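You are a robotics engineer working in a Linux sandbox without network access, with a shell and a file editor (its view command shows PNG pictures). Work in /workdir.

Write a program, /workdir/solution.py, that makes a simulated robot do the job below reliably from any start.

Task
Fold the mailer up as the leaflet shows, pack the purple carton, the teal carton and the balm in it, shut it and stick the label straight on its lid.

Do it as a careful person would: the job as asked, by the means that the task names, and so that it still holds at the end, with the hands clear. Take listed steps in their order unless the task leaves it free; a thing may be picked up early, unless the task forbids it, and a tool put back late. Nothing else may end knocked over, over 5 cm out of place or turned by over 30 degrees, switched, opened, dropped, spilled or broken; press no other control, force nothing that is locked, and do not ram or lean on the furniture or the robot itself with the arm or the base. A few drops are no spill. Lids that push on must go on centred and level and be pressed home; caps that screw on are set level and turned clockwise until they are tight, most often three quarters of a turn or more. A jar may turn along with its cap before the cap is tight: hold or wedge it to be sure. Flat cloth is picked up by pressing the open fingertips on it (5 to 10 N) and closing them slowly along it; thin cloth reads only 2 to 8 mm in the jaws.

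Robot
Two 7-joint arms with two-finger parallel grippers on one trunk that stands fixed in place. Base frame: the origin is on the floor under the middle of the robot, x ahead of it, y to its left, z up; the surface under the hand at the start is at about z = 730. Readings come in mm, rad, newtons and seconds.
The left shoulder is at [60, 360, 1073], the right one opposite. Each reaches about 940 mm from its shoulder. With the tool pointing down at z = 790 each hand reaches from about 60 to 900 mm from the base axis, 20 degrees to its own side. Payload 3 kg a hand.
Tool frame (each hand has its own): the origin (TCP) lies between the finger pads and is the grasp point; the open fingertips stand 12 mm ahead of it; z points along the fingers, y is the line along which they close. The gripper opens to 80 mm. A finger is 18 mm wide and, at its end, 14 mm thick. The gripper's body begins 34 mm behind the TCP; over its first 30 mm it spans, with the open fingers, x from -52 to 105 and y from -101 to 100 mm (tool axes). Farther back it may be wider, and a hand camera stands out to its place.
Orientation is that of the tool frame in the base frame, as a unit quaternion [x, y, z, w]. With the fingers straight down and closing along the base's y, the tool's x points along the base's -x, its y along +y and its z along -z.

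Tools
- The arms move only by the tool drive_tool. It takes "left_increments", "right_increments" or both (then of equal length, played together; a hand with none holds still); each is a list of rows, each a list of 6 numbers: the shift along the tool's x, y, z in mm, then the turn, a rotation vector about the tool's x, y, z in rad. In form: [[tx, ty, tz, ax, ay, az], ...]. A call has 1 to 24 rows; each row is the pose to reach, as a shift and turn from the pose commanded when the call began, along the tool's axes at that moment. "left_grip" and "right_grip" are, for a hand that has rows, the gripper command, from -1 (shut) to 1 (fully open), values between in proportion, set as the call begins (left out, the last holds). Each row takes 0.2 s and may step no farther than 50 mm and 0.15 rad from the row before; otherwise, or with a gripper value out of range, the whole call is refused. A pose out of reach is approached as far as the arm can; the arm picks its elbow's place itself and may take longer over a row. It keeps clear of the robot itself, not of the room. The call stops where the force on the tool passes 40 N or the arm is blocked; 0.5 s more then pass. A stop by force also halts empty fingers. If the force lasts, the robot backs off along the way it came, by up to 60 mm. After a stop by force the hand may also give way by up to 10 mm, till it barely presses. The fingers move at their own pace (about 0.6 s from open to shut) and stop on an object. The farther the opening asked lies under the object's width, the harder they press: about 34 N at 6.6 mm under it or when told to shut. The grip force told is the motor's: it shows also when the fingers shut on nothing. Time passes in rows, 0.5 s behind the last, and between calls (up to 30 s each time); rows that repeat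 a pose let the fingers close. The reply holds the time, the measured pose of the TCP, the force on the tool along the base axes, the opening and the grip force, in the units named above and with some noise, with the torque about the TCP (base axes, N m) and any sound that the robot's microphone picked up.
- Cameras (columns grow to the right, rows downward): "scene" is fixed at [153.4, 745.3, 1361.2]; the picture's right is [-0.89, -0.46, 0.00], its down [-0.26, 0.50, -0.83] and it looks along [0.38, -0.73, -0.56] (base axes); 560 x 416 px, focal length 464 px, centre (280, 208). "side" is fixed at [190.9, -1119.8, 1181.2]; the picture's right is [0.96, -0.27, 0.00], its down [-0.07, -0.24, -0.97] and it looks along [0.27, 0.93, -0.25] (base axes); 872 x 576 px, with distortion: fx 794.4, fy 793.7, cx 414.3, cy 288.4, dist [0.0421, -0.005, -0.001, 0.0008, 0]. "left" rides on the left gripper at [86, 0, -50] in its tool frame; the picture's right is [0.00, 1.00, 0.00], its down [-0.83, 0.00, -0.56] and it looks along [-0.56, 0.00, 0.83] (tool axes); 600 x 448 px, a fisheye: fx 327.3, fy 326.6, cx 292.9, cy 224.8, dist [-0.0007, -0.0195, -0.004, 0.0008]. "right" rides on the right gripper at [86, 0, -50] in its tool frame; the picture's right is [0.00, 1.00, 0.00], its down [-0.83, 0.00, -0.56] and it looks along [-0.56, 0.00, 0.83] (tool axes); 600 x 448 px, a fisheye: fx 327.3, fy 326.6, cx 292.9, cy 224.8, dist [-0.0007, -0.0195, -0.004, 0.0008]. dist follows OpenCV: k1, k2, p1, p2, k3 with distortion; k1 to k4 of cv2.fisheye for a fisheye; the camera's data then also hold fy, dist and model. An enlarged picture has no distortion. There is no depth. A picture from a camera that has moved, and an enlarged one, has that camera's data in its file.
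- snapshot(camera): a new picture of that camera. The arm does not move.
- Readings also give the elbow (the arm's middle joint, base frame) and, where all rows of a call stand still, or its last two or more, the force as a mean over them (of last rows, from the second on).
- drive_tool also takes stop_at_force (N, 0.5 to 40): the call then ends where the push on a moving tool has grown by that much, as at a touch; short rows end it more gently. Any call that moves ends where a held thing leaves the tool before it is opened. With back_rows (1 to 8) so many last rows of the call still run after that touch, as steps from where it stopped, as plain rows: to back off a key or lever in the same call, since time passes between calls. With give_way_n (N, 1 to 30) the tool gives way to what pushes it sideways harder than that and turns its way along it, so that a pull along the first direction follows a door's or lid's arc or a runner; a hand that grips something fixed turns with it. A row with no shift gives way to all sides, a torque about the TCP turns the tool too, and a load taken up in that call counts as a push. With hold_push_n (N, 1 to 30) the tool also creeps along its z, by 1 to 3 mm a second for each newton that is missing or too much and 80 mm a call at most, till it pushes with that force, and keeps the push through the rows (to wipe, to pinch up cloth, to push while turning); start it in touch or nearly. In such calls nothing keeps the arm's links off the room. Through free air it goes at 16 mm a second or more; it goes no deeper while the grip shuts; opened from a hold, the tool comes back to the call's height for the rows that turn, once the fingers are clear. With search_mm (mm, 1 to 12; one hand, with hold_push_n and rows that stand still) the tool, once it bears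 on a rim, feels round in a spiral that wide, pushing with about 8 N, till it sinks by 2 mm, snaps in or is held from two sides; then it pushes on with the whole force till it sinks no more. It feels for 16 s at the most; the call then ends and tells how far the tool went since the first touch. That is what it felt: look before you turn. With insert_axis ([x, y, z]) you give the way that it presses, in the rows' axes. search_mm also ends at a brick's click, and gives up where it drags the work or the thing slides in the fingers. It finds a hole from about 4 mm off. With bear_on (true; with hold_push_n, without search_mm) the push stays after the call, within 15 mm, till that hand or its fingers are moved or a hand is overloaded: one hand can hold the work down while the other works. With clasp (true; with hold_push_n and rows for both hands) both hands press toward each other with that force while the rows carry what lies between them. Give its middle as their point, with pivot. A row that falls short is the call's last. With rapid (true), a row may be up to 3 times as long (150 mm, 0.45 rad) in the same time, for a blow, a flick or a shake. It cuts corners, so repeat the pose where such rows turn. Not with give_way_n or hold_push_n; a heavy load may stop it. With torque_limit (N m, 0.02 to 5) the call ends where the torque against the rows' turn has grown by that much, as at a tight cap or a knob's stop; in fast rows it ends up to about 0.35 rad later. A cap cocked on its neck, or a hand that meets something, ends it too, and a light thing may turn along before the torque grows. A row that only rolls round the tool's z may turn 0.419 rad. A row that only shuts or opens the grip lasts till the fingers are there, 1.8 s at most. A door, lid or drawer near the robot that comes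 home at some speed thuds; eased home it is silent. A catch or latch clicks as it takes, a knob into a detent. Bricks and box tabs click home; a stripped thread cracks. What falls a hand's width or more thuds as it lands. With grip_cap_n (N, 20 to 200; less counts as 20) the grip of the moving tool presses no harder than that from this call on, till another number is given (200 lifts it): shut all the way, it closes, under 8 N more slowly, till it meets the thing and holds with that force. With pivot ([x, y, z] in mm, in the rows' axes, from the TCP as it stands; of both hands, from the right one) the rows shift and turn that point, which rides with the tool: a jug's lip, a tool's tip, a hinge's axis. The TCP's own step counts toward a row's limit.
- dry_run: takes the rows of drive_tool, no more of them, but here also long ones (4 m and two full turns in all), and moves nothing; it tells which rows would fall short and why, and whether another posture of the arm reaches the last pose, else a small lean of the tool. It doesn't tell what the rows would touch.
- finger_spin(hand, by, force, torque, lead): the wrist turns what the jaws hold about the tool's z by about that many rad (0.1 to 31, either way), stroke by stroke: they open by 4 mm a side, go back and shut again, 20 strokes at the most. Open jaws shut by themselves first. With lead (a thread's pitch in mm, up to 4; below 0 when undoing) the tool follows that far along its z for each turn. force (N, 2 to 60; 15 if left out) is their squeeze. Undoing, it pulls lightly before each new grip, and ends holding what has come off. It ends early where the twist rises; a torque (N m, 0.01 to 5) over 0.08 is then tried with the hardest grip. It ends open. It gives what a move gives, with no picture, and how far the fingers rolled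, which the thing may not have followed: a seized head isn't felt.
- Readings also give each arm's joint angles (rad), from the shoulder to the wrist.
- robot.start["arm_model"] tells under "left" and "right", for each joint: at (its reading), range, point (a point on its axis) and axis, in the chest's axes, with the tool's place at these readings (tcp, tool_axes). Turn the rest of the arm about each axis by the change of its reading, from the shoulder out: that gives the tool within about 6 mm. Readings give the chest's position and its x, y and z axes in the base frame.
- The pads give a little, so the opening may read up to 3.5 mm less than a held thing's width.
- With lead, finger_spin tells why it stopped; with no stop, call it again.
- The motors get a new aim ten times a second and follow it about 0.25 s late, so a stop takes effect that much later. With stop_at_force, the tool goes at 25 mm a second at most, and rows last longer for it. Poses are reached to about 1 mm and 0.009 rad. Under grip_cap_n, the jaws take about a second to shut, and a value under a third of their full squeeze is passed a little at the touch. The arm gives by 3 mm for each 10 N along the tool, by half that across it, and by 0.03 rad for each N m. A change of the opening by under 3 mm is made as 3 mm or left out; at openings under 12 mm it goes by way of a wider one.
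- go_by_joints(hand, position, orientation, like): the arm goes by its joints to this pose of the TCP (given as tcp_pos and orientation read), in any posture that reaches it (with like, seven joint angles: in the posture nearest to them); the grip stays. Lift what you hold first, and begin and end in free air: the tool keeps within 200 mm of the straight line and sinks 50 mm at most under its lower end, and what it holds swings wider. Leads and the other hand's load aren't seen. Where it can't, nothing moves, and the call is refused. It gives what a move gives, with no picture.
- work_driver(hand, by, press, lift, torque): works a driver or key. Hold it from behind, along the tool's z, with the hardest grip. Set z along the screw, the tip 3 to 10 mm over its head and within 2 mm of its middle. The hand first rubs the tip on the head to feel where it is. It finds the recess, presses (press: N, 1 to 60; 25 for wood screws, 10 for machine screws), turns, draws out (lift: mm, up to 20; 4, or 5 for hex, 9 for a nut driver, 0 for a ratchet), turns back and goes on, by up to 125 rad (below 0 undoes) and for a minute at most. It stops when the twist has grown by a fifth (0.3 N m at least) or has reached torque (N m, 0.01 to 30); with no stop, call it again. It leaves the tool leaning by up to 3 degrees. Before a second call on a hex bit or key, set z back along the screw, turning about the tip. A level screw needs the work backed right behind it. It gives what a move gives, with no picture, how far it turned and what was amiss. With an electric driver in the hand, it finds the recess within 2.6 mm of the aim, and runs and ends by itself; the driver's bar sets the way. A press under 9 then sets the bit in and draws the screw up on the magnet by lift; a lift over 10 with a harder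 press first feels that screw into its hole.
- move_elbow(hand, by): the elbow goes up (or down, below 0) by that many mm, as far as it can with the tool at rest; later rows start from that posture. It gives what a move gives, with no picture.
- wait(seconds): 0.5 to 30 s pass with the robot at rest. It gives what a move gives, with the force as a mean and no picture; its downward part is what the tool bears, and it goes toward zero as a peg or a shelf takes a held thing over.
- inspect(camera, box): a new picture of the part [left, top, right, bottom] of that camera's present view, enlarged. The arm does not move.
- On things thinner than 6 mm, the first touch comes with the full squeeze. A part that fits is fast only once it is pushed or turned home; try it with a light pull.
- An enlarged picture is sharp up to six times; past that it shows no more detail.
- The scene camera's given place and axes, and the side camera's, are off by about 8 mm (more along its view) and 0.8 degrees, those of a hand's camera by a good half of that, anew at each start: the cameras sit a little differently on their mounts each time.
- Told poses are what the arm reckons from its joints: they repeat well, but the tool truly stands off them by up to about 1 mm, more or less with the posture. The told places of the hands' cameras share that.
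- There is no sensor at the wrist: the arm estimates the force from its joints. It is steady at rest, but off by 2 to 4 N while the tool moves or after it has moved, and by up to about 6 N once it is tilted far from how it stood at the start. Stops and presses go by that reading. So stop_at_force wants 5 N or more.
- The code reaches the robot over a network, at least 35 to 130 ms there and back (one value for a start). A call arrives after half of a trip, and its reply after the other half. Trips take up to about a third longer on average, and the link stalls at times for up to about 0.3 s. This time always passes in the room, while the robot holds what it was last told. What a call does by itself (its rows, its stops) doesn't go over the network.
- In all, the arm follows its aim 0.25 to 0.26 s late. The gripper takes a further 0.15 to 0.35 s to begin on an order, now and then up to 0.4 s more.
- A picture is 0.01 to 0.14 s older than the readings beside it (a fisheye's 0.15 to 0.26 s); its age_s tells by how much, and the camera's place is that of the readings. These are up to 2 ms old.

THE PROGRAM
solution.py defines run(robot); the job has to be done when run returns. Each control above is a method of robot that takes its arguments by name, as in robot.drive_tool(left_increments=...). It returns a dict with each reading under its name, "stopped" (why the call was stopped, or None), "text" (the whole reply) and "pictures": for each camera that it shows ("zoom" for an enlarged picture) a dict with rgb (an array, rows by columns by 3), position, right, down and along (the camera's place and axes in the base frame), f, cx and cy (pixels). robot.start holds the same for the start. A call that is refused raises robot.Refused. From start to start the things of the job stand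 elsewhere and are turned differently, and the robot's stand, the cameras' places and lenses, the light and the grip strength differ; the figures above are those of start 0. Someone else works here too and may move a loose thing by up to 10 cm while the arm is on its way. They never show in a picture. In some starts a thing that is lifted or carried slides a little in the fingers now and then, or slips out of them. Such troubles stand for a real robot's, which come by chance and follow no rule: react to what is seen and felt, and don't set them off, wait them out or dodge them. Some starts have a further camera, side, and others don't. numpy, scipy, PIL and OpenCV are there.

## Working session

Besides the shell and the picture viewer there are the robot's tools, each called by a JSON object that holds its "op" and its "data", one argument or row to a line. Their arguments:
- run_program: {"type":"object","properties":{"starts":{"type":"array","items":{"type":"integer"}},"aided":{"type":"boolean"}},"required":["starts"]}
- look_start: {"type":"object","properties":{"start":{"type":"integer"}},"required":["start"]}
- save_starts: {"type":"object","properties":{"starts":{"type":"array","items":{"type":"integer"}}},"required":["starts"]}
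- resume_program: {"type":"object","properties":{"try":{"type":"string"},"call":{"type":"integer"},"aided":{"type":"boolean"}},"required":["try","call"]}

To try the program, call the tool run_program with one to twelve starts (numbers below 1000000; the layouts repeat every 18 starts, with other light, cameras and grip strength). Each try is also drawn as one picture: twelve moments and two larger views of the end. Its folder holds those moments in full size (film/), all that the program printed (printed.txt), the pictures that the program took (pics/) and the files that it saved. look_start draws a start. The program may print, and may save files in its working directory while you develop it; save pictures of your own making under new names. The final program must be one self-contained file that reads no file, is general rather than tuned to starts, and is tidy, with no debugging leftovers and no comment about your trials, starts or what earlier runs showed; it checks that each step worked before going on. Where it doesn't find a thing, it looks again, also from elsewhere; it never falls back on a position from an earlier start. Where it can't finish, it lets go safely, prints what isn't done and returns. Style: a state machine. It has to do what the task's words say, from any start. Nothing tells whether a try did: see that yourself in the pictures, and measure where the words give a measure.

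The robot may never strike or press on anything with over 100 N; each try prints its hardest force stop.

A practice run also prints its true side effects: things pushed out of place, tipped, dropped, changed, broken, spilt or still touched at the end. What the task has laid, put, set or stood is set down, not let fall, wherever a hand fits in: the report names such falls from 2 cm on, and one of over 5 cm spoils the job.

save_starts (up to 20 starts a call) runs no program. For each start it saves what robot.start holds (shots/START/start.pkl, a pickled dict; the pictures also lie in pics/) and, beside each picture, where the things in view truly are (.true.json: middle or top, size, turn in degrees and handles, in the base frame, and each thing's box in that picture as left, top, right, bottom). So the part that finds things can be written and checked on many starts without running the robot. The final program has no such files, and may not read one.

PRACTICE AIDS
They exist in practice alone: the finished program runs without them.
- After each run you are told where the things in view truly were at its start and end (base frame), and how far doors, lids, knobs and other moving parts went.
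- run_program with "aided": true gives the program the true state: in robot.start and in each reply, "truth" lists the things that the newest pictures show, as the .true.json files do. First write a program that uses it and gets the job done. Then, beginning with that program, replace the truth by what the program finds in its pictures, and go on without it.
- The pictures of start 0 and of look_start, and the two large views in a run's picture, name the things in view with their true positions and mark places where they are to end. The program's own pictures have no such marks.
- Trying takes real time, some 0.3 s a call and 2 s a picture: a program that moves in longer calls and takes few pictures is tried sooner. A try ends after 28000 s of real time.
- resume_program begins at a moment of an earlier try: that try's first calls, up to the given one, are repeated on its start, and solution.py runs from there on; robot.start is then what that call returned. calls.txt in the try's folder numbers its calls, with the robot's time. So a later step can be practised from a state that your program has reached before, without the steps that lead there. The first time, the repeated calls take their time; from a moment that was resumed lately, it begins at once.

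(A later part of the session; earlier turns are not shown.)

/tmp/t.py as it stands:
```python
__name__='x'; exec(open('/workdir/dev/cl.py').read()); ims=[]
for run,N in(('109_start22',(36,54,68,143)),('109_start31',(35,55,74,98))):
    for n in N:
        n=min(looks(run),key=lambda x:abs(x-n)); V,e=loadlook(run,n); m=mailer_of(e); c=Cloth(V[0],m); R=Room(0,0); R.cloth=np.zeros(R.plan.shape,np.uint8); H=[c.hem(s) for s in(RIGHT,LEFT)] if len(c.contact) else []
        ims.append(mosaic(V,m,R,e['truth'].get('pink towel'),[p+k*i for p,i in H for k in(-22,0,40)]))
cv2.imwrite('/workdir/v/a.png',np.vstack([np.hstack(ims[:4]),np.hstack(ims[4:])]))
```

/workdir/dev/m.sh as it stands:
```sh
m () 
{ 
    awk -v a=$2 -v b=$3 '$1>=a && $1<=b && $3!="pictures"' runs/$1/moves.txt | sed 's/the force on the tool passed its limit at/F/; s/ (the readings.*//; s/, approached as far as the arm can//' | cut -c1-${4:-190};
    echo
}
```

```bash
cd /workdir; cat src/d_room.py src/e_arms.py src/f_poses.py
```

```text
# ---------------------------------------------------------------------------- finding work space

SHELF = 185.0  # what overhangs the table must end before the robot's own shelf
CLOTH_AREA = 100.0 ** 2  # the least that a cloth covers
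FOLDS = 25.0  # mean height of a crumpled cloth
BLANK = [panel.outline for panel in PANELS.values()]

# For each part of the job: the table that it needs, what the hands sweep at a low height, and
# where the arms reach it best.
SPACE = {
    "front": (BLANK, [rectangle(-130, 190, -170, 190)], (470, 135)),
    "lid": (BLANK, [rectangle(95, 300, -190, 190), rectangle(180, 220, -268, 268)], (470, 125)),
    "sides": ([rectangle(-63, 63, -232, 232), rectangle(-63, 252, -92, 92)],
              [rectangle(-105, 105, -248, 248), rectangle(100, 190, -180, 180)], (478, 125)),
    "shutting": ([rectangle(-65, 240, -100, 100), rectangle(240, 290, 0, 80)],
                 [rectangle(-195, 240, -130, 100), rectangle(60, 235, -230, -100)], (460, 115)),
}


def grown(mask, cells):
    change = cv2.dilate if cells > 0 else cv2.erode
    return change(mask.astype(np.uint8), np.ones((2 * abs(cells) + 1,) * 2, np.uint8))


def opened(mask, cells):
    return cv2.morphologyEx(mask.astype(np.uint8), cv2.MORPH_OPEN, np.ones((cells, cells), np.uint8))


class Cloth:
    """A cloth of the board's colour beside the flat blank: its middle, and where it meets the blank's rim."""

    def __init__(self, view, blank):
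        self.plan, self.blank = Plan(150, 900, -150, 750, 3), blank
        self.patch = self.largest_patch(view, TABLE + CARD)
        shade = self.plan.from_above([view], TABLE + FOLDS, lambda _: view.tone[..., 0])
        folds = np.hypot(*np.gradient(shade)) * grown(self.largest_patch(view, TABLE + FOLDS), -2)
        self.middle = np.tensordot(folds, self.plan.points) / (folds.sum() + 1e-9)
        rim, outward = (np.vstack([getattr(panel, part) for panel in PANELS.values()]) for part in ("rim", "outward"))
        beyond = [moved(blank.pose, at_height(rim + distance * outward, 0))[:, :2] for distance in (0, 7, 14)]
        touched = self.plan.read(self.patch, beyond[1:]).min(0) > 0.5
        self.contact, self.outward = beyond[0][touched], (beyond[1] - beyond[0])[touched]

    def largest_patch(self, view, z):
        pink = self.plan.from_above([view], z, lambda _: (view.chroma > PINK) * (1 - view.silhouette(self.blank)))
        _, labels, stats, _ = cv2.connectedComponentsWithStats(opened(pink > 0.5, 3))
        largest = labels == 1 + np.argmax([*stats[1:, cv2.CC_STAT_AREA], CLOTH_AREA / self.plan.cell ** 2])
        return grown(grown(largest, 4), -4).astype(np.float32)

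    def hem(self, side):
        """The nearest point of the hem on one side of the contact with room for the fingers, and the way inward."""
        plan, contact = self.plan, self.contact.mean(0)
        border = self.patch > grown(self.patch, -1)
        inward = np.dstack(np.gradient(cv2.GaussianBlur(self.patch, (0, 0), 2)))[border]
        inward /= np.linalg.norm(inward, axis=1, keepdims=True) + 1e-9
        points, gap = plan.points[border], plan.gap(plan.under(self.blank))
        room = np.min([plan.read(gap, points + depth * inward) for depth in (-22, 0, 20, 40)], 0)
        across = (points - contact) @ ((self.middle - contact)[::-1] * (-side, side))
        best = np.argmin(np.linalg.norm(points - contact, axis=1) + 1000 * ((room < 13) | (across < 0)))
        return points[best], inward[best]

    def along_rim(self, point, inward):
        """The way in which the rim runs into the cloth near a point of the hem."""
        nearest = np.argsort(np.linalg.norm(self.contact - point, axis=1))[:3]
        along = heading(bearing(self.outward[nearest].sum(0)) + 90)
        return along if along @ inward > 0 else -along


class Room:
    """A map of what stands around the mailer."""

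    def __init__(self, edge, label):
        self.edge, self.label = edge, label
        self.plan = Plan(60, 1100, -450, 750, 5)
        self.mat, self.lain, self.pink = np.zeros((3, *self.plan.shape), bool)
        self.cloth = self.things = self.tall_things = None

    def update(self, views, mailer):
        """Free is where the mat has been seen, where the mailer has lain, and before the table's edge."""
        plan, x = self.plan, self.plan.points[..., 0]
        green, seen = plan.tally(views, TABLE, lambda view: view.chroma < GREEN)
        pink, _ = plan.tally(views, TABLE, lambda view: view.chroma > 2 * PINK)
        self.mat |= green >= np.clip(seen - 1, 1, 2)
        covered = grown(plan.under(mailer), 1) > 0
        self.lain |= covered
        self.pink = np.where(seen > 0, (pink > 0.6 * seen) & ~covered, self.pink)
        taken = opened(~self.mat & ~self.lain & (x > self.edge + 25), 4)
        self.cloth = np.zeros(plan.shape, np.uint8)
        for contour in cv2.findContours(opened(taken * self.pink, 5), cv2.RETR_EXTERNAL, cv2.CHAIN_APPROX_SIMPLE)[0]:
            if cv2.contourArea(contour) * plan.cell ** 2 > CLOTH_AREA:
                cv2.fillConvexPoly(self.cloth, cv2.convexHull(contour), 1)
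        feeder = plan.paint([moved(on_table(*self.label), at_height(FEEDER, 0))])
        self.things = self.nearness(taken | self.cloth | feeder | (x < SHELF))
        self.tall_things = self.nearness(feeder | grown(self.cloth, -4))

    def distance(self, point):
        return np.linalg.norm(self.plan.points - point[:2], axis=2)

    def nearness(self, taken):
        return np.exp(-self.plan.gap(taken) / 8) + np.minimum(self.plan.gap(1 - taken), 50) / 5

    def crowding(self, shape, yaw):
        """For each place of a shape, how much it comes near or into other things."""
        return self.plan.sweep(self.things, self.plan.stamp(shape, yaw), outside=10)

    def cheapest(self, cost, yaw):
        return np.array([*self.plan.points[np.unravel_index(cost.argmin(), cost.shape)], yaw])

    def best_place(self, part, x_range=(0, np.inf)):
        """A place, square to the robot, with room for a part of the job and near to where the arms work best."""
        table, hands, wish = SPACE[part]
        x, y = np.moveaxis(self.plan.points, 2, 0)
        cost = self.crowding(table, 0) + self.plan.sweep(self.tall_things, self.plan.stamp(hands, 0))
        cost += ((x - wish[0]) / 8) ** 2 + ((y - wish[1]) / 22) ** 2
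        cost[(x < x_range[0]) | (x > x_range[1])] = np.inf
        return self.cheapest(cost, 0.0)

    def cloth_near(self, blank):
        return (self.cloth * (self.plan.gap(self.plan.under(blank)) < 30)).any()

    def way_out(self, blank, contact):
        """A place for the blank that is clear of the points at which something touches it."""
        yaw = blank.place[2]
        touched = np.min([self.distance(point) for point in contact], 0) < 45
        covered = self.plan.sweep(self.nearness(touched.astype(np.uint8)), self.plan.stamp(BLANK, yaw))
        cost = self.crowding(BLANK, yaw) + 0.3 * covered + 0.3 * self.distance(blank.place)
        cost[self.plan.points[..., 0] < self.edge + 100] = np.inf
        return self.cheapest(cost, yaw)

    def route(self, start, goal):
        """Places that take the flat blank to a goal: first into the clear, then turning bit by bit."""
        turn = wrap(goal[2] - start[2])
        steps = math.ceil(abs(turn) / 9)
        places = [np.array([*start[:2], goal[2] - turn])]
        for k in range(steps if steps > 1 else 0):
            yaw = goal[2] - turn * (1 - k / steps)
            here = places[-1]
            swung = here[:2] + 50 * (heading(here[2]) - heading(yaw))
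            cost = self.crowding(BLANK, yaw) + 0.5 * self.distance(swung) + 0.3 * self.distance(goal)
            places.append(self.cheapest(cost, yaw))
        return places + [goal]


# ------------------------------------------------------------------------------------- moving

STIFFNESS = 2.2  # N for each mm that an arm gives
SHOULDER = {s: np.array([60.0, 360.0 * s]) for s in HAND}
ROLLS = (0.25, 0.6, -0.3)  # rolls of the upper arm (rad), the best for keeping the wrists apart first


class Trouble(Exception):
    """A step did not go as planned."""


class Arms:
    """Drives the hands through poses given in the base frame."""

    def __init__(self, robot):
        self.robot, self.last = robot, robot.start
        self.aim = {s: self.pose(s) for s in HAND}
        self.aimed_width = dict.fromkeys(HAND, 80)
        self.carrying, self.usual_roll = set(), ROLLS[0]

    def pose(self, s):
        turn = Rotation.from_quat(self.last[HAND[s] + "_orientation"]).as_matrix()
        return frame(self.last[HAND[s] + "_tcp_pos"], turn)

    def width(self, s):
        return self.last[HAND[s] + "_gripper_width"]

    def force(self, s):
        return np.array(self.last[HAND[s] + "_ft_force"])

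    def call(self, tool, **arguments):
        try:
            self.last = getattr(self.robot, tool)(**arguments)
        except self.robot.Refused as refusal:
            raise Trouble(f"{tool} was refused: {refusal}") from None

    def wait(self, seconds):
        self.call("wait", seconds=seconds)

    def rest(self):
        """Lets the hands come to rest in free air, and takes up any offset from their aims."""
        self.wait(0.5)
        for s in HAND:
            distance, angle = apart(self.aim[s], self.pose(s))
            if distance > 1.8 or angle > 0.015:
                self.aim[s] = self.pose(s)

    def rows(self, paths, step, turn):
        """Cuts the hands' paths into equally many short steps."""
        paths = {s: [path] if isinstance(path, np.ndarray) else list(path) for s, path in paths.items()}
        rows, previous = [], {s: self.aim[s] for s in paths}
        for k in range(max(map(len, paths.values()), default=0)):
            goal = {s: path[min(k, len(path) - 1)] for s, path in paths.items()}
            gaps = [apart(previous[s], goal[s]) for s in paths]
            n = max(1, *(math.ceil(max(distance / step, angle / turn)) for distance, angle in gaps))
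            rows += [{s: between(previous[s], goal[s], i / n) for s in paths} for i in range(1, n + 1)]
            previous = goal
        return rows

    def increments(self, s, poses):
        changes = [inv(self.aim[s]) @ pose for pose in poses]
        return {HAND[s] + "_increments": [[*map(float, c[:3, 3]), *map(float, rotvec(c[:3, :3]))] for c in changes]}

    def reaches(self, s, poses):
        return "fall short" not in self.robot.dry_run(**self.increments(s, poses))["text"]

    def drive(self, rows, widths, options):
        arguments = dict(options)
        for s in rows[0]:
            arguments.update(self.increments(s, [row[s] for row in rows]))
            if widths.get(s) is not None and s not in self.carrying:
                self.aimed_width[s] = widths[s]
                arguments[HAND[s] + "_grip"] = float(np.clip(widths[s] / 40 - 1, -1, 1))
        self.call("drive_tool", **arguments)
        self.aim.update(rows[-1])

    def move(self, paths, width=None, step=40, turn=0.14, retries=2, **options):
        """Runs one pose or a list of poses for each hand named. An overload is tried again slowly."""
        widths = width if isinstance(width, dict) else dict.fromkeys(paths, width)
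        rows = self.rows(paths, step, turn)
        while rows:
            before, batch = dict(self.aim), rows[:24]
            self.drive(batch, widths, options)
            text = self.last["text"]
            if "out of reach" in text:
                self.aim.update({s: self.pose(s) for s in paths if apart(self.aim[s], self.pose(s))[0] > 12})
                raise Trouble("a pose is out of reach")
            if not self.last["stopped"]:
                rows = rows[24:]
                continue
            overload = "force on the tool passed" in text
            if "left the tool" in text:
                self.carrying.clear()
            self.aim.update({s: self.pose(s) for s in (HAND if overload else paths)})
            if "hold_push_n" in options or "stop_at_force" in options:
                return
            row = re.search(r"row (\d+)", text)
            if not overload or not retries or not row:
                raise Trouble(f"the arm was stopped: {self.last['stopped']}")
            retries -= 1
            for s in HAND:
                if s not in paths and apart(before[s], self.aim[s])[0] > 2:
                    self.move({s: before[s]}, step=4, retries=0)
            done = int(row.group(1))
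            self.move(batch[done - 1], widths, step=3, turn=0.05, retries=0, **options)
            rows = rows[done:]

    def go(self, s, path, width=None, **options):
        self.move({s: path}, width, **options)

    def both(self, path_of, width=None, **options):
        self.move({s: path_of(s) for s in HAND}, width, **options)

    def grip(self, s, width, **options):
        self.go(s, self.aim[s], width, **options)

    def press(self, s, touch, depth):
        """Presses the fingertips down, from the pose at which they just touch."""
        inward = unit(SHOULDER[s] - touch[:2, 3])
        self.go(s, up(touch, 6))
        self.go(s, [touch, frame([*(0.3 * depth * inward), -depth]) @ touch], step=3)

    def pull(self, s, path, limit):
        """Follows a path bit by bit, and ends where a force over a limit lasts."""
        for row in self.rows({s: path}, 18, 0.14):
            self.move(row, step=9)
            if np.linalg.norm(self.force(s)) > limit:
                self.wait(1.5)
                if np.linalg.norm(self.force(s)) > limit:
                    return

    def let_go(self, s, width=30, rise=45):
        self.grip(s, width)
        clear = drawn_back(self.aim[s], 35)
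        self.go(s, [clear, up(clear, rise)])

    def over(self, s, pose, height=TABLE + 200):
        """A path to a pose that keeps above the work on its way."""
        start, end = (up(p, max(0, height - p[2, 3])) for p in (self.aim[s], pose))
        middle = between(start, end, 0.5)
        if abs(twist(start) - twist(end)) > 140:
            middle[:3, :3] = downward((twist(start) + twist(end)) / 2)
        return [start, middle, end, pose]

    def swing(self, s, pose, roll=None):
        """Goes to a pose by the joints, with the elbow up and the upper arm at a roll (rad)."""
        roll = self.usual_roll if roll is None else roll
        swivel = -s * math.radians(bearing(pose[:2, 3] - SHOULDER[s]))
        goal = {"hand": HAND[s], "position": [*map(float, pose[:3, 3])],
                "orientation": [*map(float, Rotation.from_matrix(pose[:3, :3]).as_quat())],
                "like": [swivel - roll, 0, roll, 2.3, 0, 0.9, swivel + s * math.radians(twist(pose))]}
        try:
            self.call("go_by_joints", **goal)
        except Trouble:
            self.go(s, self.over(s, pose))
            self.call("go_by_joints", **goal)
        self.aim[s] = pose if apart(pose, self.pose(s))[0] < 5 else self.pose(s)

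    def roll(self, s):
        return self.last[HAND[s] + "_joint angles"][2]

    def twisted(self, s, limit):
        """Whether the upper arm has crept away from its usual roll."""
        return abs(self.roll(s) - self.usual_roll) > limit


# ---------------------------------------------------------------- poses in the mailer's frame

LID_AXIS = np.array([63.0, 64.0])  # (u, z) of the lid's crease once the box stands
LID_TOP = 64.0
GRASP_DEPTH = 11.0  # how far the fingertips reach down the sides of the goods
LABEL_BERTH = (0.0, -19.0)
BESIDE_LID = put(downward(105), TIP, [120, -210, 215])


def wall_frame(end, angle):
    """Carries what is planned on an upright front or back wall to that wall at an angle."""
    return about((0, end, 0), (end * HALF_DEPTH, 0, CARD / 2), 90 - angle)


def front_pinch(s, v, angle, lean=0.0, z=36.0):
    return wall_frame(FRONT, angle) @ put(downward(-90 * s, 0, s * lean), TIP, [-HALF_DEPTH, v, z])


def lid_frame(back, slope):
    """Carries the flat lid to where it is with the back wall at an angle and itself at a slope."""
    return about((0, -1, 0), (HALF_DEPTH, 0, CARD / 2), back) @ about((0, -1, 0), (LID_HINGE, 0, CARD / 2), slope - back)


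def side_point(outer, fold, distance):
    """(|v|, z) on the outside of the inner side wall, with the double crease folded by `fold`."""
    return ((HALF_WIDTH, CARD / 2) + 62.6 * heading(outer) + 7 * heading(outer + fold / 2)
            + distance * heading(outer + fold) + CARD / 2 * heading(outer + fold - 90))


def lid_way(opening):
    """(u, z) direction of the lid, opened by this angle."""
    return np.array([-cos(opening), sin(opening)])


def on_lid(opening, back_from_tuck):
    """(u, z) on the outside of the lid."""
    return LID_AXIS + (120 - back_from_tuck) * lid_way(opening) + CARD / 2 * lid_way(opening + 90)


def on_tuck(opening, fold, distance, outside=CARD / 2):
    """(u, z) on the tuck flap."""
    return LID_AXIS + 120 * lid_way(opening) + distance * lid_way(opening - fold) + outside * lid_way(opening - fold + 90)


def lid_finger(point, v, offset, lean=0.0):
    """The left hand, closing along u, with the tip of a finger `offset` from its middle at (u, z)."""
    return put(downward(-90, lean), [0, offset, 12], [point[0], v, point[1]])


def label_pinch(place, slant):
    """Fingers that lean back from a label's end. They turn and shift to the left by `slant` degrees and mm."""
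    return put(downward(-90, -45) @ spin((0, 1, 0), -slant), TIP, np.add(place, (0, slant, 0)))


def touching(turn, place, width=0):
    """The pose that has the lowest edge or corner of the fingertips at a place.

    Both fingers pressed flat on the board would chatter, so a hand that presses it leans on one of them.
    """
    corners = np.array([(x, y * (width / 2 + FINGER), 12) for x in (-9, 9) for y in (-1, 1)])
    heights = corners @ turn[2]
    return put(turn, corners[heights < heights.min() + 0.1].mean(0), place)


def sweep_of(crease, low, high, step=10):
    return [{crease: float(angle)} for angle in np.arange(low, high + 1, step)]


def back_shapes():
    """What the back wall and the lid may look like: the lid is level or droops."""
    return [{"back": a, "lid": -droop - a} for a in range(0, 91, 9) for droop in (0, 10, 18) if 4 * droop <= a]


def side_shapes(s):
    """What a side wall may look like: flat, leaning, half rolled or locked."""
    shapes = [(outer, 0, 0) for outer in range(0, 81, 10)]
    shapes += [(outer, fold / 2, fold / 2) for outer in (50, 65, 80) for fold in (30, 60, 90, 120)] + [(90, 85, 95)]
    return [dict(zip((("outer", s), ("top", s), ("inner", s)), shape)) for shape in shapes]
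```

```bash
cd /workdir; cat dev/build.py dev/tail.py; cat exp/common.py; cat dev/x.sh dev/log.sh; ls runs | tail -12
```

```text
"build.py final | [stop=state] [resume=TRY:N] [state=...] [extra=file]"
import sys,glob
a=dict(x.split('=',1) for x in sys.argv[1:] if '=' in x); F=sorted(glob.glob('/workdir/src/*.py')); parts=[open(f).read() for f in F]; src=''.join(parts)
if 'final' not in sys.argv:
    j0=sum(p.count('\n') for p in parts[:-1]); tup=lambda k:eval('('+a[k]+',)') if k in a else None
    res='/workdir/runs/%s/state_%s.pkl'%tuple(a['resume'].split(':')) if 'resume' in a else None
    src+=f"\nJOB0,JOB1={j0},{src.count(chr(10))}\nSTOP={tup('stop')!r}\nSTATE={tup('state')!r}\nRESUME={res!r}\n"+open('/workdir/dev/tail.py').read()
    if 'extra' in a: src+=open(a['extra']).read()
open('/workdir/solution.py','w').write(src); compile(src,'s','exec')


# ================= practice harness
import pickle,time,inspect,traceback
np.set_printoptions(suppress=True,linewidth=220,formatter={'float_kind':lambda x:'%.1f'%x})
_T0=time.time()
def print(*a): open('log.txt','a').write(' '.join(str(x) for x in a)+'\n')
def detail(*a): open('moves.txt','a').write(' '.join(str(x) for x in a)+'\n')
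TN={'front':'front wall','back':'back wall','lid':'lid','tuck':'tuck flap'}; SH={'front':'F','back':'B','lid':'L','tuck':'T'}
for _s in HAND:
    for _e in WALL: TN['ear',_s,_e]=f'{HAND[_s]} {WALL[_e]} ear'; SH['ear',_s,_e]=HAND[_s][0]+WALL[_e][0]+'e'
    for _k,_n in(('wing','lid wing'),('outer','outer wall'),('top','wall top'),('inner','inner wall')): TN[_k,_s]=f'{HAND[_s]} {_n}'; SH[_k,_s]=HAND[_s][0]+_k[0]
KNOWN=['t','chest position','chest axes']+[h+x for h in HAND.values() for x in ('_tcp_pos','_orientation','_ft_force','_wrist_torque','_gripper_width','_gripper_force','_joint angles','_elbow'," joints allow a turn about the tool's z of")]
class Spy:
    def __init__(s,r,n): s.r=r; s.start=r.start; s.Refused=r.Refused; s.n=n; s.tr={}; s.when={}; s.t=r.start['t']; s.job=None; s.pics=[]
    def __getattr__(s,k):
        def f(**a):
            r=getattr(s.r,k)(**a); s.n+=1; s.t=r.get('t',s.t)
            if k in('snapshot','inspect'):
                for t in r.get('truth',[]): s.tr[t['name']]=t; s.when[t['name']]=s.n
            elif k=='dry_run': detail(s.n,'%.0f'%s.t,'dry',r['text'][:120])
            elif s.job:
                fr=[x for x in inspect.stack(0) if x.lineno>JOB0 and x.lineno<JOB1 and x.function not in('hover','<lambda>','pinch','step','run')]
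                I=inv(s.job.mailer.pose) if s.job.mailer else np.eye(4); o=''
                for h in HAND:
                    if HAND[h]+'_increments' in a or a.get('hand')==HAND[h]:
                        P=frame(r[HAND[h]+'_tcp_pos'],Rotation.from_quat(r[HAND[h]+'_orientation']).as_matrix())
                        o+=f" {HAND[h][0].upper()}{np.round(moved(I@P,TIP)).astype(int)} F{np.round(I[:3,:3]@r[HAND[h]+'_ft_force']).astype(int)} w{r[HAND[h]+'_gripper_width']:.1f}"; q=r[HAND[h]+'_joint angles']
                        if max(abs(q[0]),abs(q[2]))>1.9 or k=='go_by_joints': o+=f' q{[round(x,2) for x in q]}'
                txt=[l[:160] for l in r['text'].split('\n') if l.split(':')[0] not in KNOWN and 'stops so far' not in l and 'ruth' not in l and 'mean force' not in l and l.strip()]
                detail(s.n,'%.0f'%s.t,fr[0].function if fr else '',fr[0].lineno-JOB0 if fr else 0,re.sub(r'\s+',' ',o).replace('[ ','['),*txt)
                if txt and k!='wait' and(r['stopped'] or 'heard' in r['text'] or 'reach' in r['text'] or 'leant' in r['text']): print('   !',s.n,fr[0].function if fr else '',fr[0].lineno-JOB0 if fr else 0,*txt)
            return r
        return f
class Dev(Job):
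    KEEP=('mounts','unsure')
    def save(s,state):
        d=dict(state=state,n=s.robot.n,mounts=s.mounts,unsure=s.unsure,aim=s.arms.aim,arms=(s.arms.aimed_width,s.arms.carrying),goods=[{k:v for k,v in g.__dict__.items() if k!='likeness'} for g in s.goods],mailer=s.mailer and (s.mailer.place,s.mailer.angles),room=s.room and {k:v for k,v in s.room.__dict__.items() if k!='plan'},last={k:v for k,v in s.arms.last.items() if k not in('pictures','truth')},
               extra={k:v for k,v in s.__dict__.items() if k not in('robot','arms','mounts','unsure','mailer','room','goods','views','in_hand')})
        pickle.dump(d,open(f'state_{s.robot.n}.pkl','wb'))
    def load(s,d):
        s.mounts=d['mounts']; s.unsure=d['unsure']; s.arms.aim=d['aim']; s.arms.last=d['last']; s.__dict__.update(d.get('extra',{}))
        if 'arms' in d:
            s.arms.aimed_width,s.arms.carrying=d['arms']
            for g,x in zip(s.goods,d['goods']): g.__dict__.update(x)
        if d['mailer']: s.mailer=Mailer(*d['mailer'][0],d['mailer'][1])
        if d['room']: s.room=Room(0,0); s.room.__dict__.update(d['room'])
    def shot(s):
        for c in('scene','side'):
            try: s.robot.snapshot(camera=c)
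            except s.robot.Refused: pass
    def step(s,state):
        if STOP and state[:len(STOP)]==STOP: return None
        s.save(state); print(f'[{s.robot.n} {s.robot.t:.0f}s/{time.time()-_T0:.0f}]',*state)
        try: return Job.step(s,state)
        except Trouble: s.shot(); print('   shot',s.robot.n); raise
    def pictures(s,sides=(LEFT,RIGHT)):
        V=Job.pictures(s,sides); n=s.robot.n
        pickle.dump(dict(sides=sides,hands={k:(s.arms.pose(k),s.arms.width(k)) for k in HAND},mounts=s.mounts,unsure=s.unsure,mailer=s.mailer and (s.mailer.place,s.mailer.angles),truth={k:v for k,v in s.robot.tr.items() if s.robot.when[k]>n-len(sides)}),open(f'look_{n}.pkl','wb'))
        return V
    def report(s,tag,fit):
        tr=s.robot.tr; m=fit.mailer; o=f'   {tag} {s.robot.n} {m.place} s{fit.share:.2f} d{fit.doubt:.1f}'
        if 'mailer' in tr:
            t=tr['mailer']; e=m.place-[*t['centre'][:2],t['yaw']+90]; e[2]=wrap(e[2]); o+=f' err{e}'+(f" TILT{t['tilt']}" if t.get('tilt') else '')
        for k,a in m.angles.items():
            n='mailer '+TN[k]; t=tr[n]['now'] if n in tr and s.robot.when[n]>s.robot.n-2 else None
            if (abs(a)>3 or abs(t or 0)>3) and (k in s.fresh or t is not None and abs(a-t)>7): o+=f' {SH[k]}={a:.0f}'+(f'/{t:.0f}' if t is not None else '')
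        print(re.sub(r'(?<=\S) +',' ',o).replace('[ ','['))
    def locate(s,views):
        s.fresh={k for c in s.unsure for k in c[0]}; fit=Job.locate(s,views); s.report('see',fit); return fit
    def survey(s):
        r=Job.survey(s); tr=s.robot.tr
        print('   edge %.1f'%s.room.edge,'label',s.room.label,'blank',s.mailer.place,tr.get('mailer',{}).get('centre'),tr.get('mailer',{}).get('yaw',0)+90,s.mounts[1],s.mounts[-1]); return r
    def packed(s,g):
        r=Job.packed(s,g); t=s.robot.tr.get(g.name)
        print('   packed',g.name,r,t and (moved(inv(s.mailer.pose),t['centre']),t['yaw'],t['tilt'])); return r
    def grasp(s,g):
        t=s.robot.tr.get(g.name)
        if t: detail('   grasp',g.name,g.top,g.place-[*t['centre'][:2],t['yaw']],t['centre'])
        return Job.grasp(s,g)
    def stuck_label(s):
        p=Job.stuck_label(s); print('   stuck',moved(inv(s.mailer.pose),[*p[:2],0])[:2],'%.1f'%wrap(p[2]-s.mailer.place[2])); return p
    def tt(s,tag,*names,cam='scene'):
        s.robot.snapshot(camera=cam); tr=s.robot.tr; t=tr['mailer']
        print('  ',tag,s.robot.n,moved(inv(s.mailer.pose),t['centre']),'yaw',t['yaw']+90,'tilt',t['tilt'],*[f"{SH[k]}={tr.get('mailer '+TN[k],{}).get('now')}" for k in names],*[(s.mailer.pose[:3,:3].T@s.arms.force(h)).astype(int) for h in HAND],s.arms.last['left_gripper_force'])
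def run(robot):
    d=pickle.load(open(RESUME,'rb')) if RESUME else None
    spy=Spy(robot,d['n'] if d else 0); job=Dev(spy); spy.job=job
    try:
        if d: job.load(d)
        job.run(STATE or (d['state'] if d else ('survey',)))
    except Exception: print(traceback.format_exc())
    job.save(None); job.shot(); t=spy.tr.get('label')
    if t and job.mailer and t['centre'][2]<802: print('   label',moved(inv(job.mailer.pose),t['centre']),'turn',wrap(t['yaw']+90-job.mailer.place[2]),t.get('tilt'),t.get('foot_top_z'))
    tw=[[v['centre'] for v in t if 'towel' in v['name']] for t in(robot.start.get('truth',[]),spy.tr.values())]; print('   towel',*tw)
    print(f'END [{spy.n} {spy.t:.0f}s/{time.time()-_T0:.0f}]')
def _lc(s):
    c=Job.see_cloth(s); print('   cloth',s.robot.n,len(c.contact),c.middle,s.robot.tr.get('pink towel',{}).get('centre')); return c
Dev.see_cloth=_lc
_fr=fit_rectangle
def fit_rectangle(*a,**k):
    r=_fr(*a,**k); detail('   rect',r[0],'%.2f'%r[1]); return r
_si=Good.share_in
def _share(s,*a): r=_si(s,*a); detail('   share',s.name,'%.2f'%r); return r
Good.share_in=_share

def zoom(s,cam,point,size):
    "enlarged picture about a point"
    p=s.robot.snapshot(camera=cam)['pictures'][cam]
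    if cam in('left','right'):
        side=LEFT if cam=='left' else RIGHT
        px=View(p,side,{},s.mounts,s.gains).project(np.array(point,float))
    else:
        d=np.array(point)-p['position']; px=np.array([d@p['right'],d@p['down']])/(d@p['along'])*p['f']+[p['cx'],p['cy']]
    r=size/np.linalg.norm(np.array(point)-p['position'])*p['f']; H,W=p['rgb'].shape[:2]
    box=[int(max(0,px[0]-r)),int(max(0,px[1]-r*.75)),int(min(W,px[0]+r)),int(min(H,px[1]+r*.75))]
    try: s.robot.inspect(camera=cam,box=box); print('   zoom',cam,s.robot.n)
    except s.robot.Refused as e: print('   nozoom',cam,box,e)
def layout(s):
    y=s.mailer.place[2]; return 4 if y>90 else 11 if y>-12 else 13

def tw(s,tag):
    s.robot.snapshot(camera='scene'); tr=s.robot.tr; I=inv(s.M0); t=tr['mailer']
    print('  ',tag,s.robot.n,'mailer',moved(I,t['centre']),t['yaw']+90,t['tilt'],'towel',tr.get('pink towel',{}).get('centre'),*[(I[:3,:3]@s.arms.force(h)).astype(int) for h in HAND],'w',s.arms.width(LEFT),s.arms.last['left_wrist_torque'],'%.0f'%(time.time()-_T0))
def which(s):
    import glob,os
    p=np.array(s.robot.start['pictures']['scene']['position'])
    for f in glob.glob('/workdir/shots/*/pics/000_scene.json'):
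        if np.abs(np.array(__import__('json').load(open(f))['position'])-p).max()<.11: return int(f.split('/')[3])
for d in /workdir/runs/$1*; do echo == $d; grep -v '^   zoom\|^   edge\|^\[' $d/log.txt | sed 's/the force on the tool passed its limit at/F/; s/ (the readings.*//; s/, approached as far as the arm can//; s/; the commanded pose.*//; s/\.0\b//g' | cut -c1-${2:-200}; done
#!/usr/bin/env python
"brief log: states folded into one line, with troubles, stops and results"
import sys,glob,re
for d in sorted(glob.glob(f'/workdir/runs/{sys.argv[1]}*' if '_' not in sys.argv[1] else f'/workdir/runs/{sys.argv[1]}')):
    o='== '+d.split('/')[-1]+' '; last=''
    for l in open(d+'/log.txt').read().split('\n'):
        if l.startswith('['): w=l[1:].split(); last=f"{w[0]}:{w[2]}{w[3] if len(w)==4 else ''} "; o+=last*('-v' in sys.argv); continue
        if re.match(r'   (see|shot|edge|contrast)|.*packed.*True|.*the arm was stopped|.*click, click$|.*free_blank.*as much as|$',l): continue
        for a,b in(('the force on the tool passed its limit at','F'),(r' \(the readings are.*',''),(', approached as far as the arm can',''),('stopped in ','')): l=re.sub(a,b,l)
        o+=('\n' if re.match(r'   !|\w+:',l) else ' | ')+('' if '-v' in sys.argv else last)+l.strip()[:150]; last=''
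    print(o)
114_start22
114_start29
114_start31
115_start101
116_start101
116_start103
116_start112
116_start119
116_start121
116_start130
116_start137
116_start139
```

```bash
cd /workdir; sh dev/x.sh 116_start103 170; sh dev/x.sh 116_start121 170; sh dev/x.sh 116_start139 170; . dev/m.sh; grep -n unhook runs/116_start103/moves.txt | head -60 | cut -c1-140
```

```text
== /workdir/runs/116_start103
   cloth 19 15 [563.8 529.9] [558, 535, 753]
   cloth 22 15 [561.9 529.7] [558, 535, 753]
   see 35 [404.5 197.5 -15.9] s0.97 d0.3 err[-0.5 -0.5 0.1]
   cloth 38 8 [548.4 521.4] [552, 526, 750]
   see 76 [434.4 281.7 -6.5] s0.85 d0.4 err[-1.6 -2.3 0.5] TILT1 lo=-0/9
   cloth 79 36 [542.9 534.7] [522, 524, 748]
   see 92 [401.5 192.2 -6.5] s0.92 d0.3 err[-0.5 -0.8 0.5]
   cloth 95 19 [520.3 511.2] [517, 507, 745]
   see 104 [401.6 192.2 -6.5] s0.92 d0.3 err[-0.4 -0.8 0.5]
   see 146 [472.5 338.4 -14.8] s0.77 d0.4 err[-2.5 -1.6 0.2] TILT4 lo=0/8
   cloth 149 58 [572.1 547.6] [544, 543, 750]
   see 157 [473.7 339.1 -15.2] s0.54 d0.5 err[-1.3 -0.9 -0.2] TILT4 lo=0/8
   see 161 [474 339.1 -15.1] s0.55 d0.3 err[-1 -0.9 -0.1] TILT4 lo=0/8
   see 166 [473.9 338.9 -15.1] s0.56 d0.3 err[-1.1 -1.1 -0.1] TILT4 lo=0/8
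   shot 168
free_blank: the mailer is not found
   see 172 [473.6 339.1 -15.1] s0.54 d0.5 err[-1.4 -0.9 -0.1] TILT4 lo=0/8
   see 176 [474.1 339.1 -15.1] s0.55 d0.3 err[-0.9 -0.9 -0.1] TILT4 lo=0/8
   see 181 [474 338.8 -15.1] s0.56 d0.3 err[-1 -1.2 -0.1] TILT4 lo=0/8
free_blank: the mailer is not found
   see 187 [473.7 339.1 -15.1] s0.54 d0.5 err[-1.3 -0.9 -0.1] TILT4 lo=0/8
   see 192 [474.2 339 -15.1] s0.55 d0.3 err[-0.8 -1 -0.1] TILT4 lo=0/8
   see 198 [474.1 338.6 -15] s0.56 d0.3 err[-0.9 -1.4 -0] TILT4 lo=0/8
free_blank: the mailer is not found
   see 204 [473.6 339.2 -15.1] s0.53 d0.5 err[-1.4 -0.8 -0.1] TILT4 lo=0/8
   see 209 [474 339.1 -15.1] s0.55 d0.3 err[-1 -0.9 -0.1] TILT4 lo=0/8
   see 215 [474.1 338.8 -15.1] s0.55 d0.3 err[-0.9 -1.2 -0.1] TILT4 lo=0/8
free_blank: the mailer is not found
   see 221 [473.9 339.3 -15.1] s0.53 d0.5 err[-1.1 -0.7 -0.1] TILT4 lo=0/8
   see 225 [474.2 339.2 -15.1] s0.55 d0.3 err[-0.8 -0.8 -0.1] TILT4 lo=0/8
   see 230 [474.2 338.9 -15.1] s0.56 d0.3 err[-0.8 -1.1 -0.1] TILT4 lo=0/8
free_blank: the mailer is not found
   see 235 [473.7 339.3 -15.1] s0.53 d0.5 err[-1.3 -0.7 -0.1] TILT4 lo=0/8
   see 239 [474.2 339.2 -15.1] s0.55 d0.3 err[-0.8 -0.8 -0.1] TILT4 lo=0/8
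   see 244 [474 338.7 -15.1] s0.55 d0.3 err[-1 -1.3 -0.1] TILT4 lo=0/8
free_blank: the mailer is not found
Not done: free blank, and the steps after it.
   towel [] [[544, 543, 750]]
END [246 269s/531]
== /workdir/runs/116_start121
   cloth 19 16 [562.5 532.2] [559, 535, 753]
   cloth 22 16 [562.6 531] [559, 535, 753]
   see 35 [404.2 198 -16] s0.93 d0.3 err[0.2 1 -0]
   cloth 38 8 [549.1 523.6] [552, 525, 750]
   ! 61 unhook_cloth 243 stopped in row 2 (right hand): F 40 N
   see 75 [421.3 253.8 -0.9] s0.84 d0.3 err[-0.7 -0.2 0.1] lo=0/8
   cloth 78 35 [519 524.7] [511, 516, 747]
   see 91 [402.2 183.4 -0.7] s0.89 d0.3 err[-0.8 -0.6 0.3]
   cloth 94 21 [505.2 500.6] [504, 491, 745]
   see 134 [447.5 295.2 -13.9] s0.96 d0.3 err[-0.5 -0.8 0.1] lo=0/7
   cloth 137 26 [569.9 547.9] [562, 547, 751]
   see 149 [446.4 218.7 -13.9] s0.93 d0.3 err[-0.6 -0.3 0.1]
   cloth 152 15 [566.9 530.6] [562, 535, 749]
   ! 159 unhook_cloth 239 stopped in row 1 (left hand): F 49 N
   see 203 [459.5 241 5.1] s0.95 d0.3 err[-0.5 -1 0.1]
   cloth 206 0 [561.7 537.5] [558, 547, 753]
   cloth 209 0 [561.3 537.3] [558, 547, 753]
   towel [] [[558, 547, 753]]
END [211 255s/635]
== /workdir/runs/116_start139
   cloth 19 17 [559.7 534.9] [558, 535, 753]
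   cloth 22 17 [562.2 533.4] [558, 535, 753]
   see 35 [403.8 197.9 -15.8] s0.93 d0.4 err[-1.2 0.9 0.2]
   cloth 38 8 [552.7 528.2] [552, 526, 750]
   see 83 [403.9 196.3 -15.9] s0.97 d0.3 err[-1.1 1.3 0.1]
   cloth 86 0 [560.8 530.6] [558, 542, 753]
   cloth 89 0 [560.9 530.4] [558, 542, 753]
   towel [] [[558, 542, 753]]
END [91 105s/255]
26:39 44 unhook_cloth 236  L[63 247 90] F[0 -1 0] w49.9 R[-44 41 97] F[-1 2 0] w0.0
28:43 47 unhook_cloth 237  L[63 247 21] F[0 -1 2] w49.9 R[-44 41 27] F[-1 0 0] w0.0
29:44 49 unhook_cloth 238  L[63 247 3] F[-3 0 8] w50.2
30:45 50 unhook_cloth 239  L[64 248 4] F[-1 1 9] w4.5
31:46 51 unhook_cloth 240  L[63 247 10] F[-2 -1 -1] w3.8
32:47 52 unhook_cloth 241  R[-44 41 12] F[-1 2 0] w0.0
33:48 53 unhook_cloth 241  R[-44 41 5] F[-1 4 11] w0.0
34:49 54 unhook_cloth 243  L[56 248 26] F[1 -1 -1] w3.8
35:50 55 unhook_cloth 243  L[46 247 32] F[1 1 0] w3.8
36:51 56 unhook_cloth 243  L[37 247 38] F[1 1 -1] w3.8
37:52 57 unhook_cloth 243  L[27 247 41] F[2 1 -2] w4.2
38:53 58 unhook_cloth 243  L[15 247 45] F[3 -1 -1] w4.2
39:54 59 unhook_cloth 243  L[3 247 48] F[3 0 -2] w4.2
40:55 60 unhook_cloth 243  L[-15 247 50] F[2 -1 -1] w4.2
41:56 61 unhook_cloth 243  L[-32 246 51] F[2 -1 -1] w4.2
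42:57 62 unhook_cloth 243  L[-50 247 53] F[4 -1 -2] w4.2
43:58 63 unhook_cloth 243  L[-67 246 55] F[3 -1 -1] w4.2
44:59 64 unhook_cloth 243  L[-57 259 58] F[-1 -3 -2] w4.2
45:60 65 unhook_cloth 243  L[-46 269 60] F[0 -7 -4] w3.8
46:61 66 unhook_cloth 243  L[-36 281 64] F[0 -11 -6] w4.2
47:62 67 unhook_cloth 243  L[-25 293 66] F[-1 -12 -4] w4.2
48:63 68 unhook_cloth 243  L[-14 304 70] F[-2 -13 -4] w4.2
49:64 68 unhook_cloth 243  L[-3 318 74] F[-2 -9 -5] w3.8
50:65 70 unhook_cloth 243  L[7 327 76] F[-3 -16 -6] w4.2
51:66 72 unhook_cloth 243 
52:67 72 unhook_cloth 244  R[-44 40 37] F[0 1 -1] w0.0
72:96 114 unhook_cloth 236  L[75 239 90] F[1 0 0] w50.6 R[-150 92 96] F[0 2 -1] w0.0
78:106 126 unhook_cloth 237  L[75 238 20] F[-1 -2 1] w49.9 R[-151 92 27] F[0 1 0] w0.0
79:107 127 unhook_cloth 238  L[76 239 8] F[-4 -3 18] w49.6
80:108 129 unhook_cloth 239  L[77 241 8] F[0 2 18] w7.0
81:109 129 unhook_cloth 240  L[75 239 10] F[0 -1 2] w6.4
82:110 130 unhook_cloth 241  R[-150 91 13] F[0 1 -1] w0.0
83:111 132 unhook_cloth 241  R[-151 89 -1] F[0 1 1] w0.0
84:112 133 unhook_cloth 243  L[66 241 26] F[0 -1 -1] w6.4
85:113 134 unhook_cloth 243  L[59 245 32] F[0 0 -1] w6.4
86:114 134 unhook_cloth 243  L[51 248 38] F[-1 0 0] w6.4
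87:115 136 unhook_cloth 243  L[41 252 41] F[0 0 0] w6.4
88:116 136 unhook_cloth 243  L[29 256 44] F[2 -1 0] w6.4
89:117 137 unhook_cloth 243  L[19 260 48] F[2 -2 0] w6.4
90:118 138 unhook_cloth 243  L[3 267 50] F[1 -2 -2] w6.4
91:119 139 unhook_cloth 243  L[-14 273 51] F[2 -1 0] w6.4
92:120 140 unhook_cloth 243  L[-30 280 53] F[2 0 1] w6.4
93:121 141 unhook_cloth 243  L[-46 286 55] F[2 -1 0] w6.4
94:122 142 unhook_cloth 243  L[-31 294 59] F[0 -2 1] w6.4
95:123 143 unhook_cloth 243  L[-16 301 62] F[0 -2 0] w6.4
96:124 144 unhook_cloth 243  L[0 310 66] F[-2 -1 -1] w6.4
97:125 145 unhook_cloth 243  L[16 317 69] F[-1 1 -1] w6.4
98:126 146 unhook_cloth 243  L[31 325 73] F[-2 -1 -1] w6.4
99:127 147 unhook_cloth 243  L[46 333 76] F[-1 0 1] w6.4
100:128 148 unhook_cloth 243  L[62 341 80] F[-3 -2 0] w6.4
101:129 149 unhook_cloth 243  L[78 349 84] F[-2 0 -1] w6.4
102:130 150 unhook_cloth 243  L[93 356 86] F[-2 0 -2] w6.4
103:131 151 unhook_cloth 243  L[108 364 90] F[-4 0 -1] w6.4
104:132 152 unhook_cloth 243  L[124 371 93] F[-3 0 0] w6.4
105:133 153 unhook_cloth 243  L[139 379 97] F[-2 -2 -1] w6.4
106:134 154 unhook_cloth 243  L[155 386 100] F[-1 -2 0] w6.4
107:135 155 unhook_cloth 243  L[152 385 86] F[-1 0 1] w6.4
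108:136 156 unhook_cloth 243  L[150 382 71] F[1 -1 2] w6.4
109:137 157 unhook_cloth 243  L[148 379 56] F[-1 -1 2] w6.4
110:138 157 unhook_cloth 244  R[-151 92 36] F[-1 2 -1] w0.0
```

```bash
cd /workdir; cat dev/hk.py; ls exp; cat exp/c.py | tail -60
```

```text
exec(open('/workdir/dev/t.py').read())
ims=[]
for a in sys.argv[1:]:
    run,n=a.split(':'); n=int(n); V,d=loadlook(run,n); m=mailer_of(d); v=V[0]; c=Cloth(v,m)
    k=1.5; mid=moved(inv(m.pose),[*c.contact.mean(0),TABLE]) if len(c.contact) else moved(inv(m.pose),[*c.middle,TABLE])
    u0,u1,v0,v1=mid[0]-140,mid[0]+140,mid[1]-140,mid[1]+140
    im=topdown(v,m.pose,u0,u1,v0,v1,k)[:420,:420].copy()
    px=lambda p:(lambda q:(int((v1-q[1])*k),int((u1-q[0])*k)))(moved(inv(m.pose),[*p,TABLE]))
    for p in c.contact: cv2.circle(im,px(p),1,(0,255,255),-1)
    if len(c.contact):
        for s,col in((RIGHT,(0,255,0)),(LEFT,(255,0,0))):
            p,w=c.hem(s); cv2.arrowedLine(im,px(p),px(p+25*w),col,1)
    cv2.putText(im,a,(5,14),0,.45,(255,255,255)); ims.append(im)
while len(ims)%3: ims.append(ims[0]*0)
cv2.imwrite('/workdir/v/a.png',np.vstack([np.hstack(ims[i:i+3]) for i in range(0,len(ims),3)]))
a.py
b.py
c.py
common.py

def zoom(s,cam,point,size):
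    "enlarged picture about a point"
    p=s.robot.snapshot(camera=cam)['pictures'][cam]
    if cam in('left','right'):
        side=LEFT if cam=='left' else RIGHT
        px=View(p,side,{},s.mounts,s.gains).project(np.array(point,float))
    else:
        d=np.array(point)-p['position']; px=np.array([d@p['right'],d@p['down']])/(d@p['along'])*p['f']+[p['cx'],p['cy']]
    r=size/np.linalg.norm(np.array(point)-p['position'])*p['f']; H,W=p['rgb'].shape[:2]
    box=[int(max(0,px[0]-r)),int(max(0,px[1]-r*.75)),int(min(W,px[0]+r)),int(min(H,px[1]+r*.75))]
    try: s.robot.inspect(camera=cam,box=box); print('   zoom',cam,s.robot.n)
    except s.robot.Refused as e: print('   nozoom',cam,box,e)
def layout(s):
    y=s.mailer.place[2]; return 4 if y>90 else 11 if y>-12 else 13

def tw(s,tag):
    s.robot.snapshot(camera='scene'); tr=s.robot.tr; I=inv(s.M0); t=tr['mailer']
    print('  ',tag,s.robot.n,'mailer',moved(I,t['centre']),t['yaw']+90,t['tilt'],'towel',tr.get('pink towel',{}).get('centre'),*[(I[:3,:3]@s.arms.force(h)).astype(int) for h in HAND],'w',s.arms.width(LEFT),s.arms.last['left_wrist_torque'],'%.0f'%(time.time()-_T0))
def which(s):
    import glob,os
    p=np.array(s.robot.start['pictures']['scene']['position'])
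    for f in glob.glob('/workdir/shots/*/pics/000_scene.json'):
        if np.abs(np.array(__import__('json').load(open(f))['position'])-p).max()<.11: return int(f.split('/')[3])
def exp(s):
    A=s.arms; A.last=s.robot.start; A.aim={h:A.pose(h) for h in HAND}; s.M0=s.mailer.pose; T=A.aim[LEFT][:3,:3]
    def at(z,d=(0,0),t=0): return put(spin((0,0,1),t)@T,TIP,[*s.heap+d,TABLE+z])
    def hangs(tag):
        A.go(LEFT,at(230),80); v=s.pictures([LEFT])[0]
        c=[read(v.chroma,v.project(moved(A.pose(LEFT),[(9,y*k,z) for k in(43,47,51) for z in(-4,2,8)]))).round(2).tolist() for y in(-1,1)]
        print(tag,[np.median(x) for x in c]); tw(s,tag); return max(np.median(x) for x in c)>.1
    if not hangs('start'): return
    zoom(s,'left',moved(A.pose(LEFT),[0,-47,0]),35); zoom(s,'scene',moved(A.pose(LEFT),[0,-47,0]),50)
    A.go(LEFT,at(150)); A.drive([{LEFT:at(150+z)} for z in(0,80,0,80,0,80,0,0)],{},{'rapid':True})
    if not hangs('shaken'): return
    A.go(LEFT,at(120)); A.grip(LEFT,0); A.grip(LEFT,80)
    if not hangs('clapped'): return
    A.go(LEFT,at(40)); A.go(LEFT,at(0),step=4,stop_at_force=10); A.go(LEFT,[A.aim[LEFT]@frame([x,0,0]) for x in(25,-25,0)],step=8)
    if not hangs('wiped'): return
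    A.go(LEFT,at(40),0); A.go(LEFT,at(0),step=4,stop_at_force=20); A.grip(LEFT,80)
    if not hangs('spread'): return
Dev.exp=exp
```

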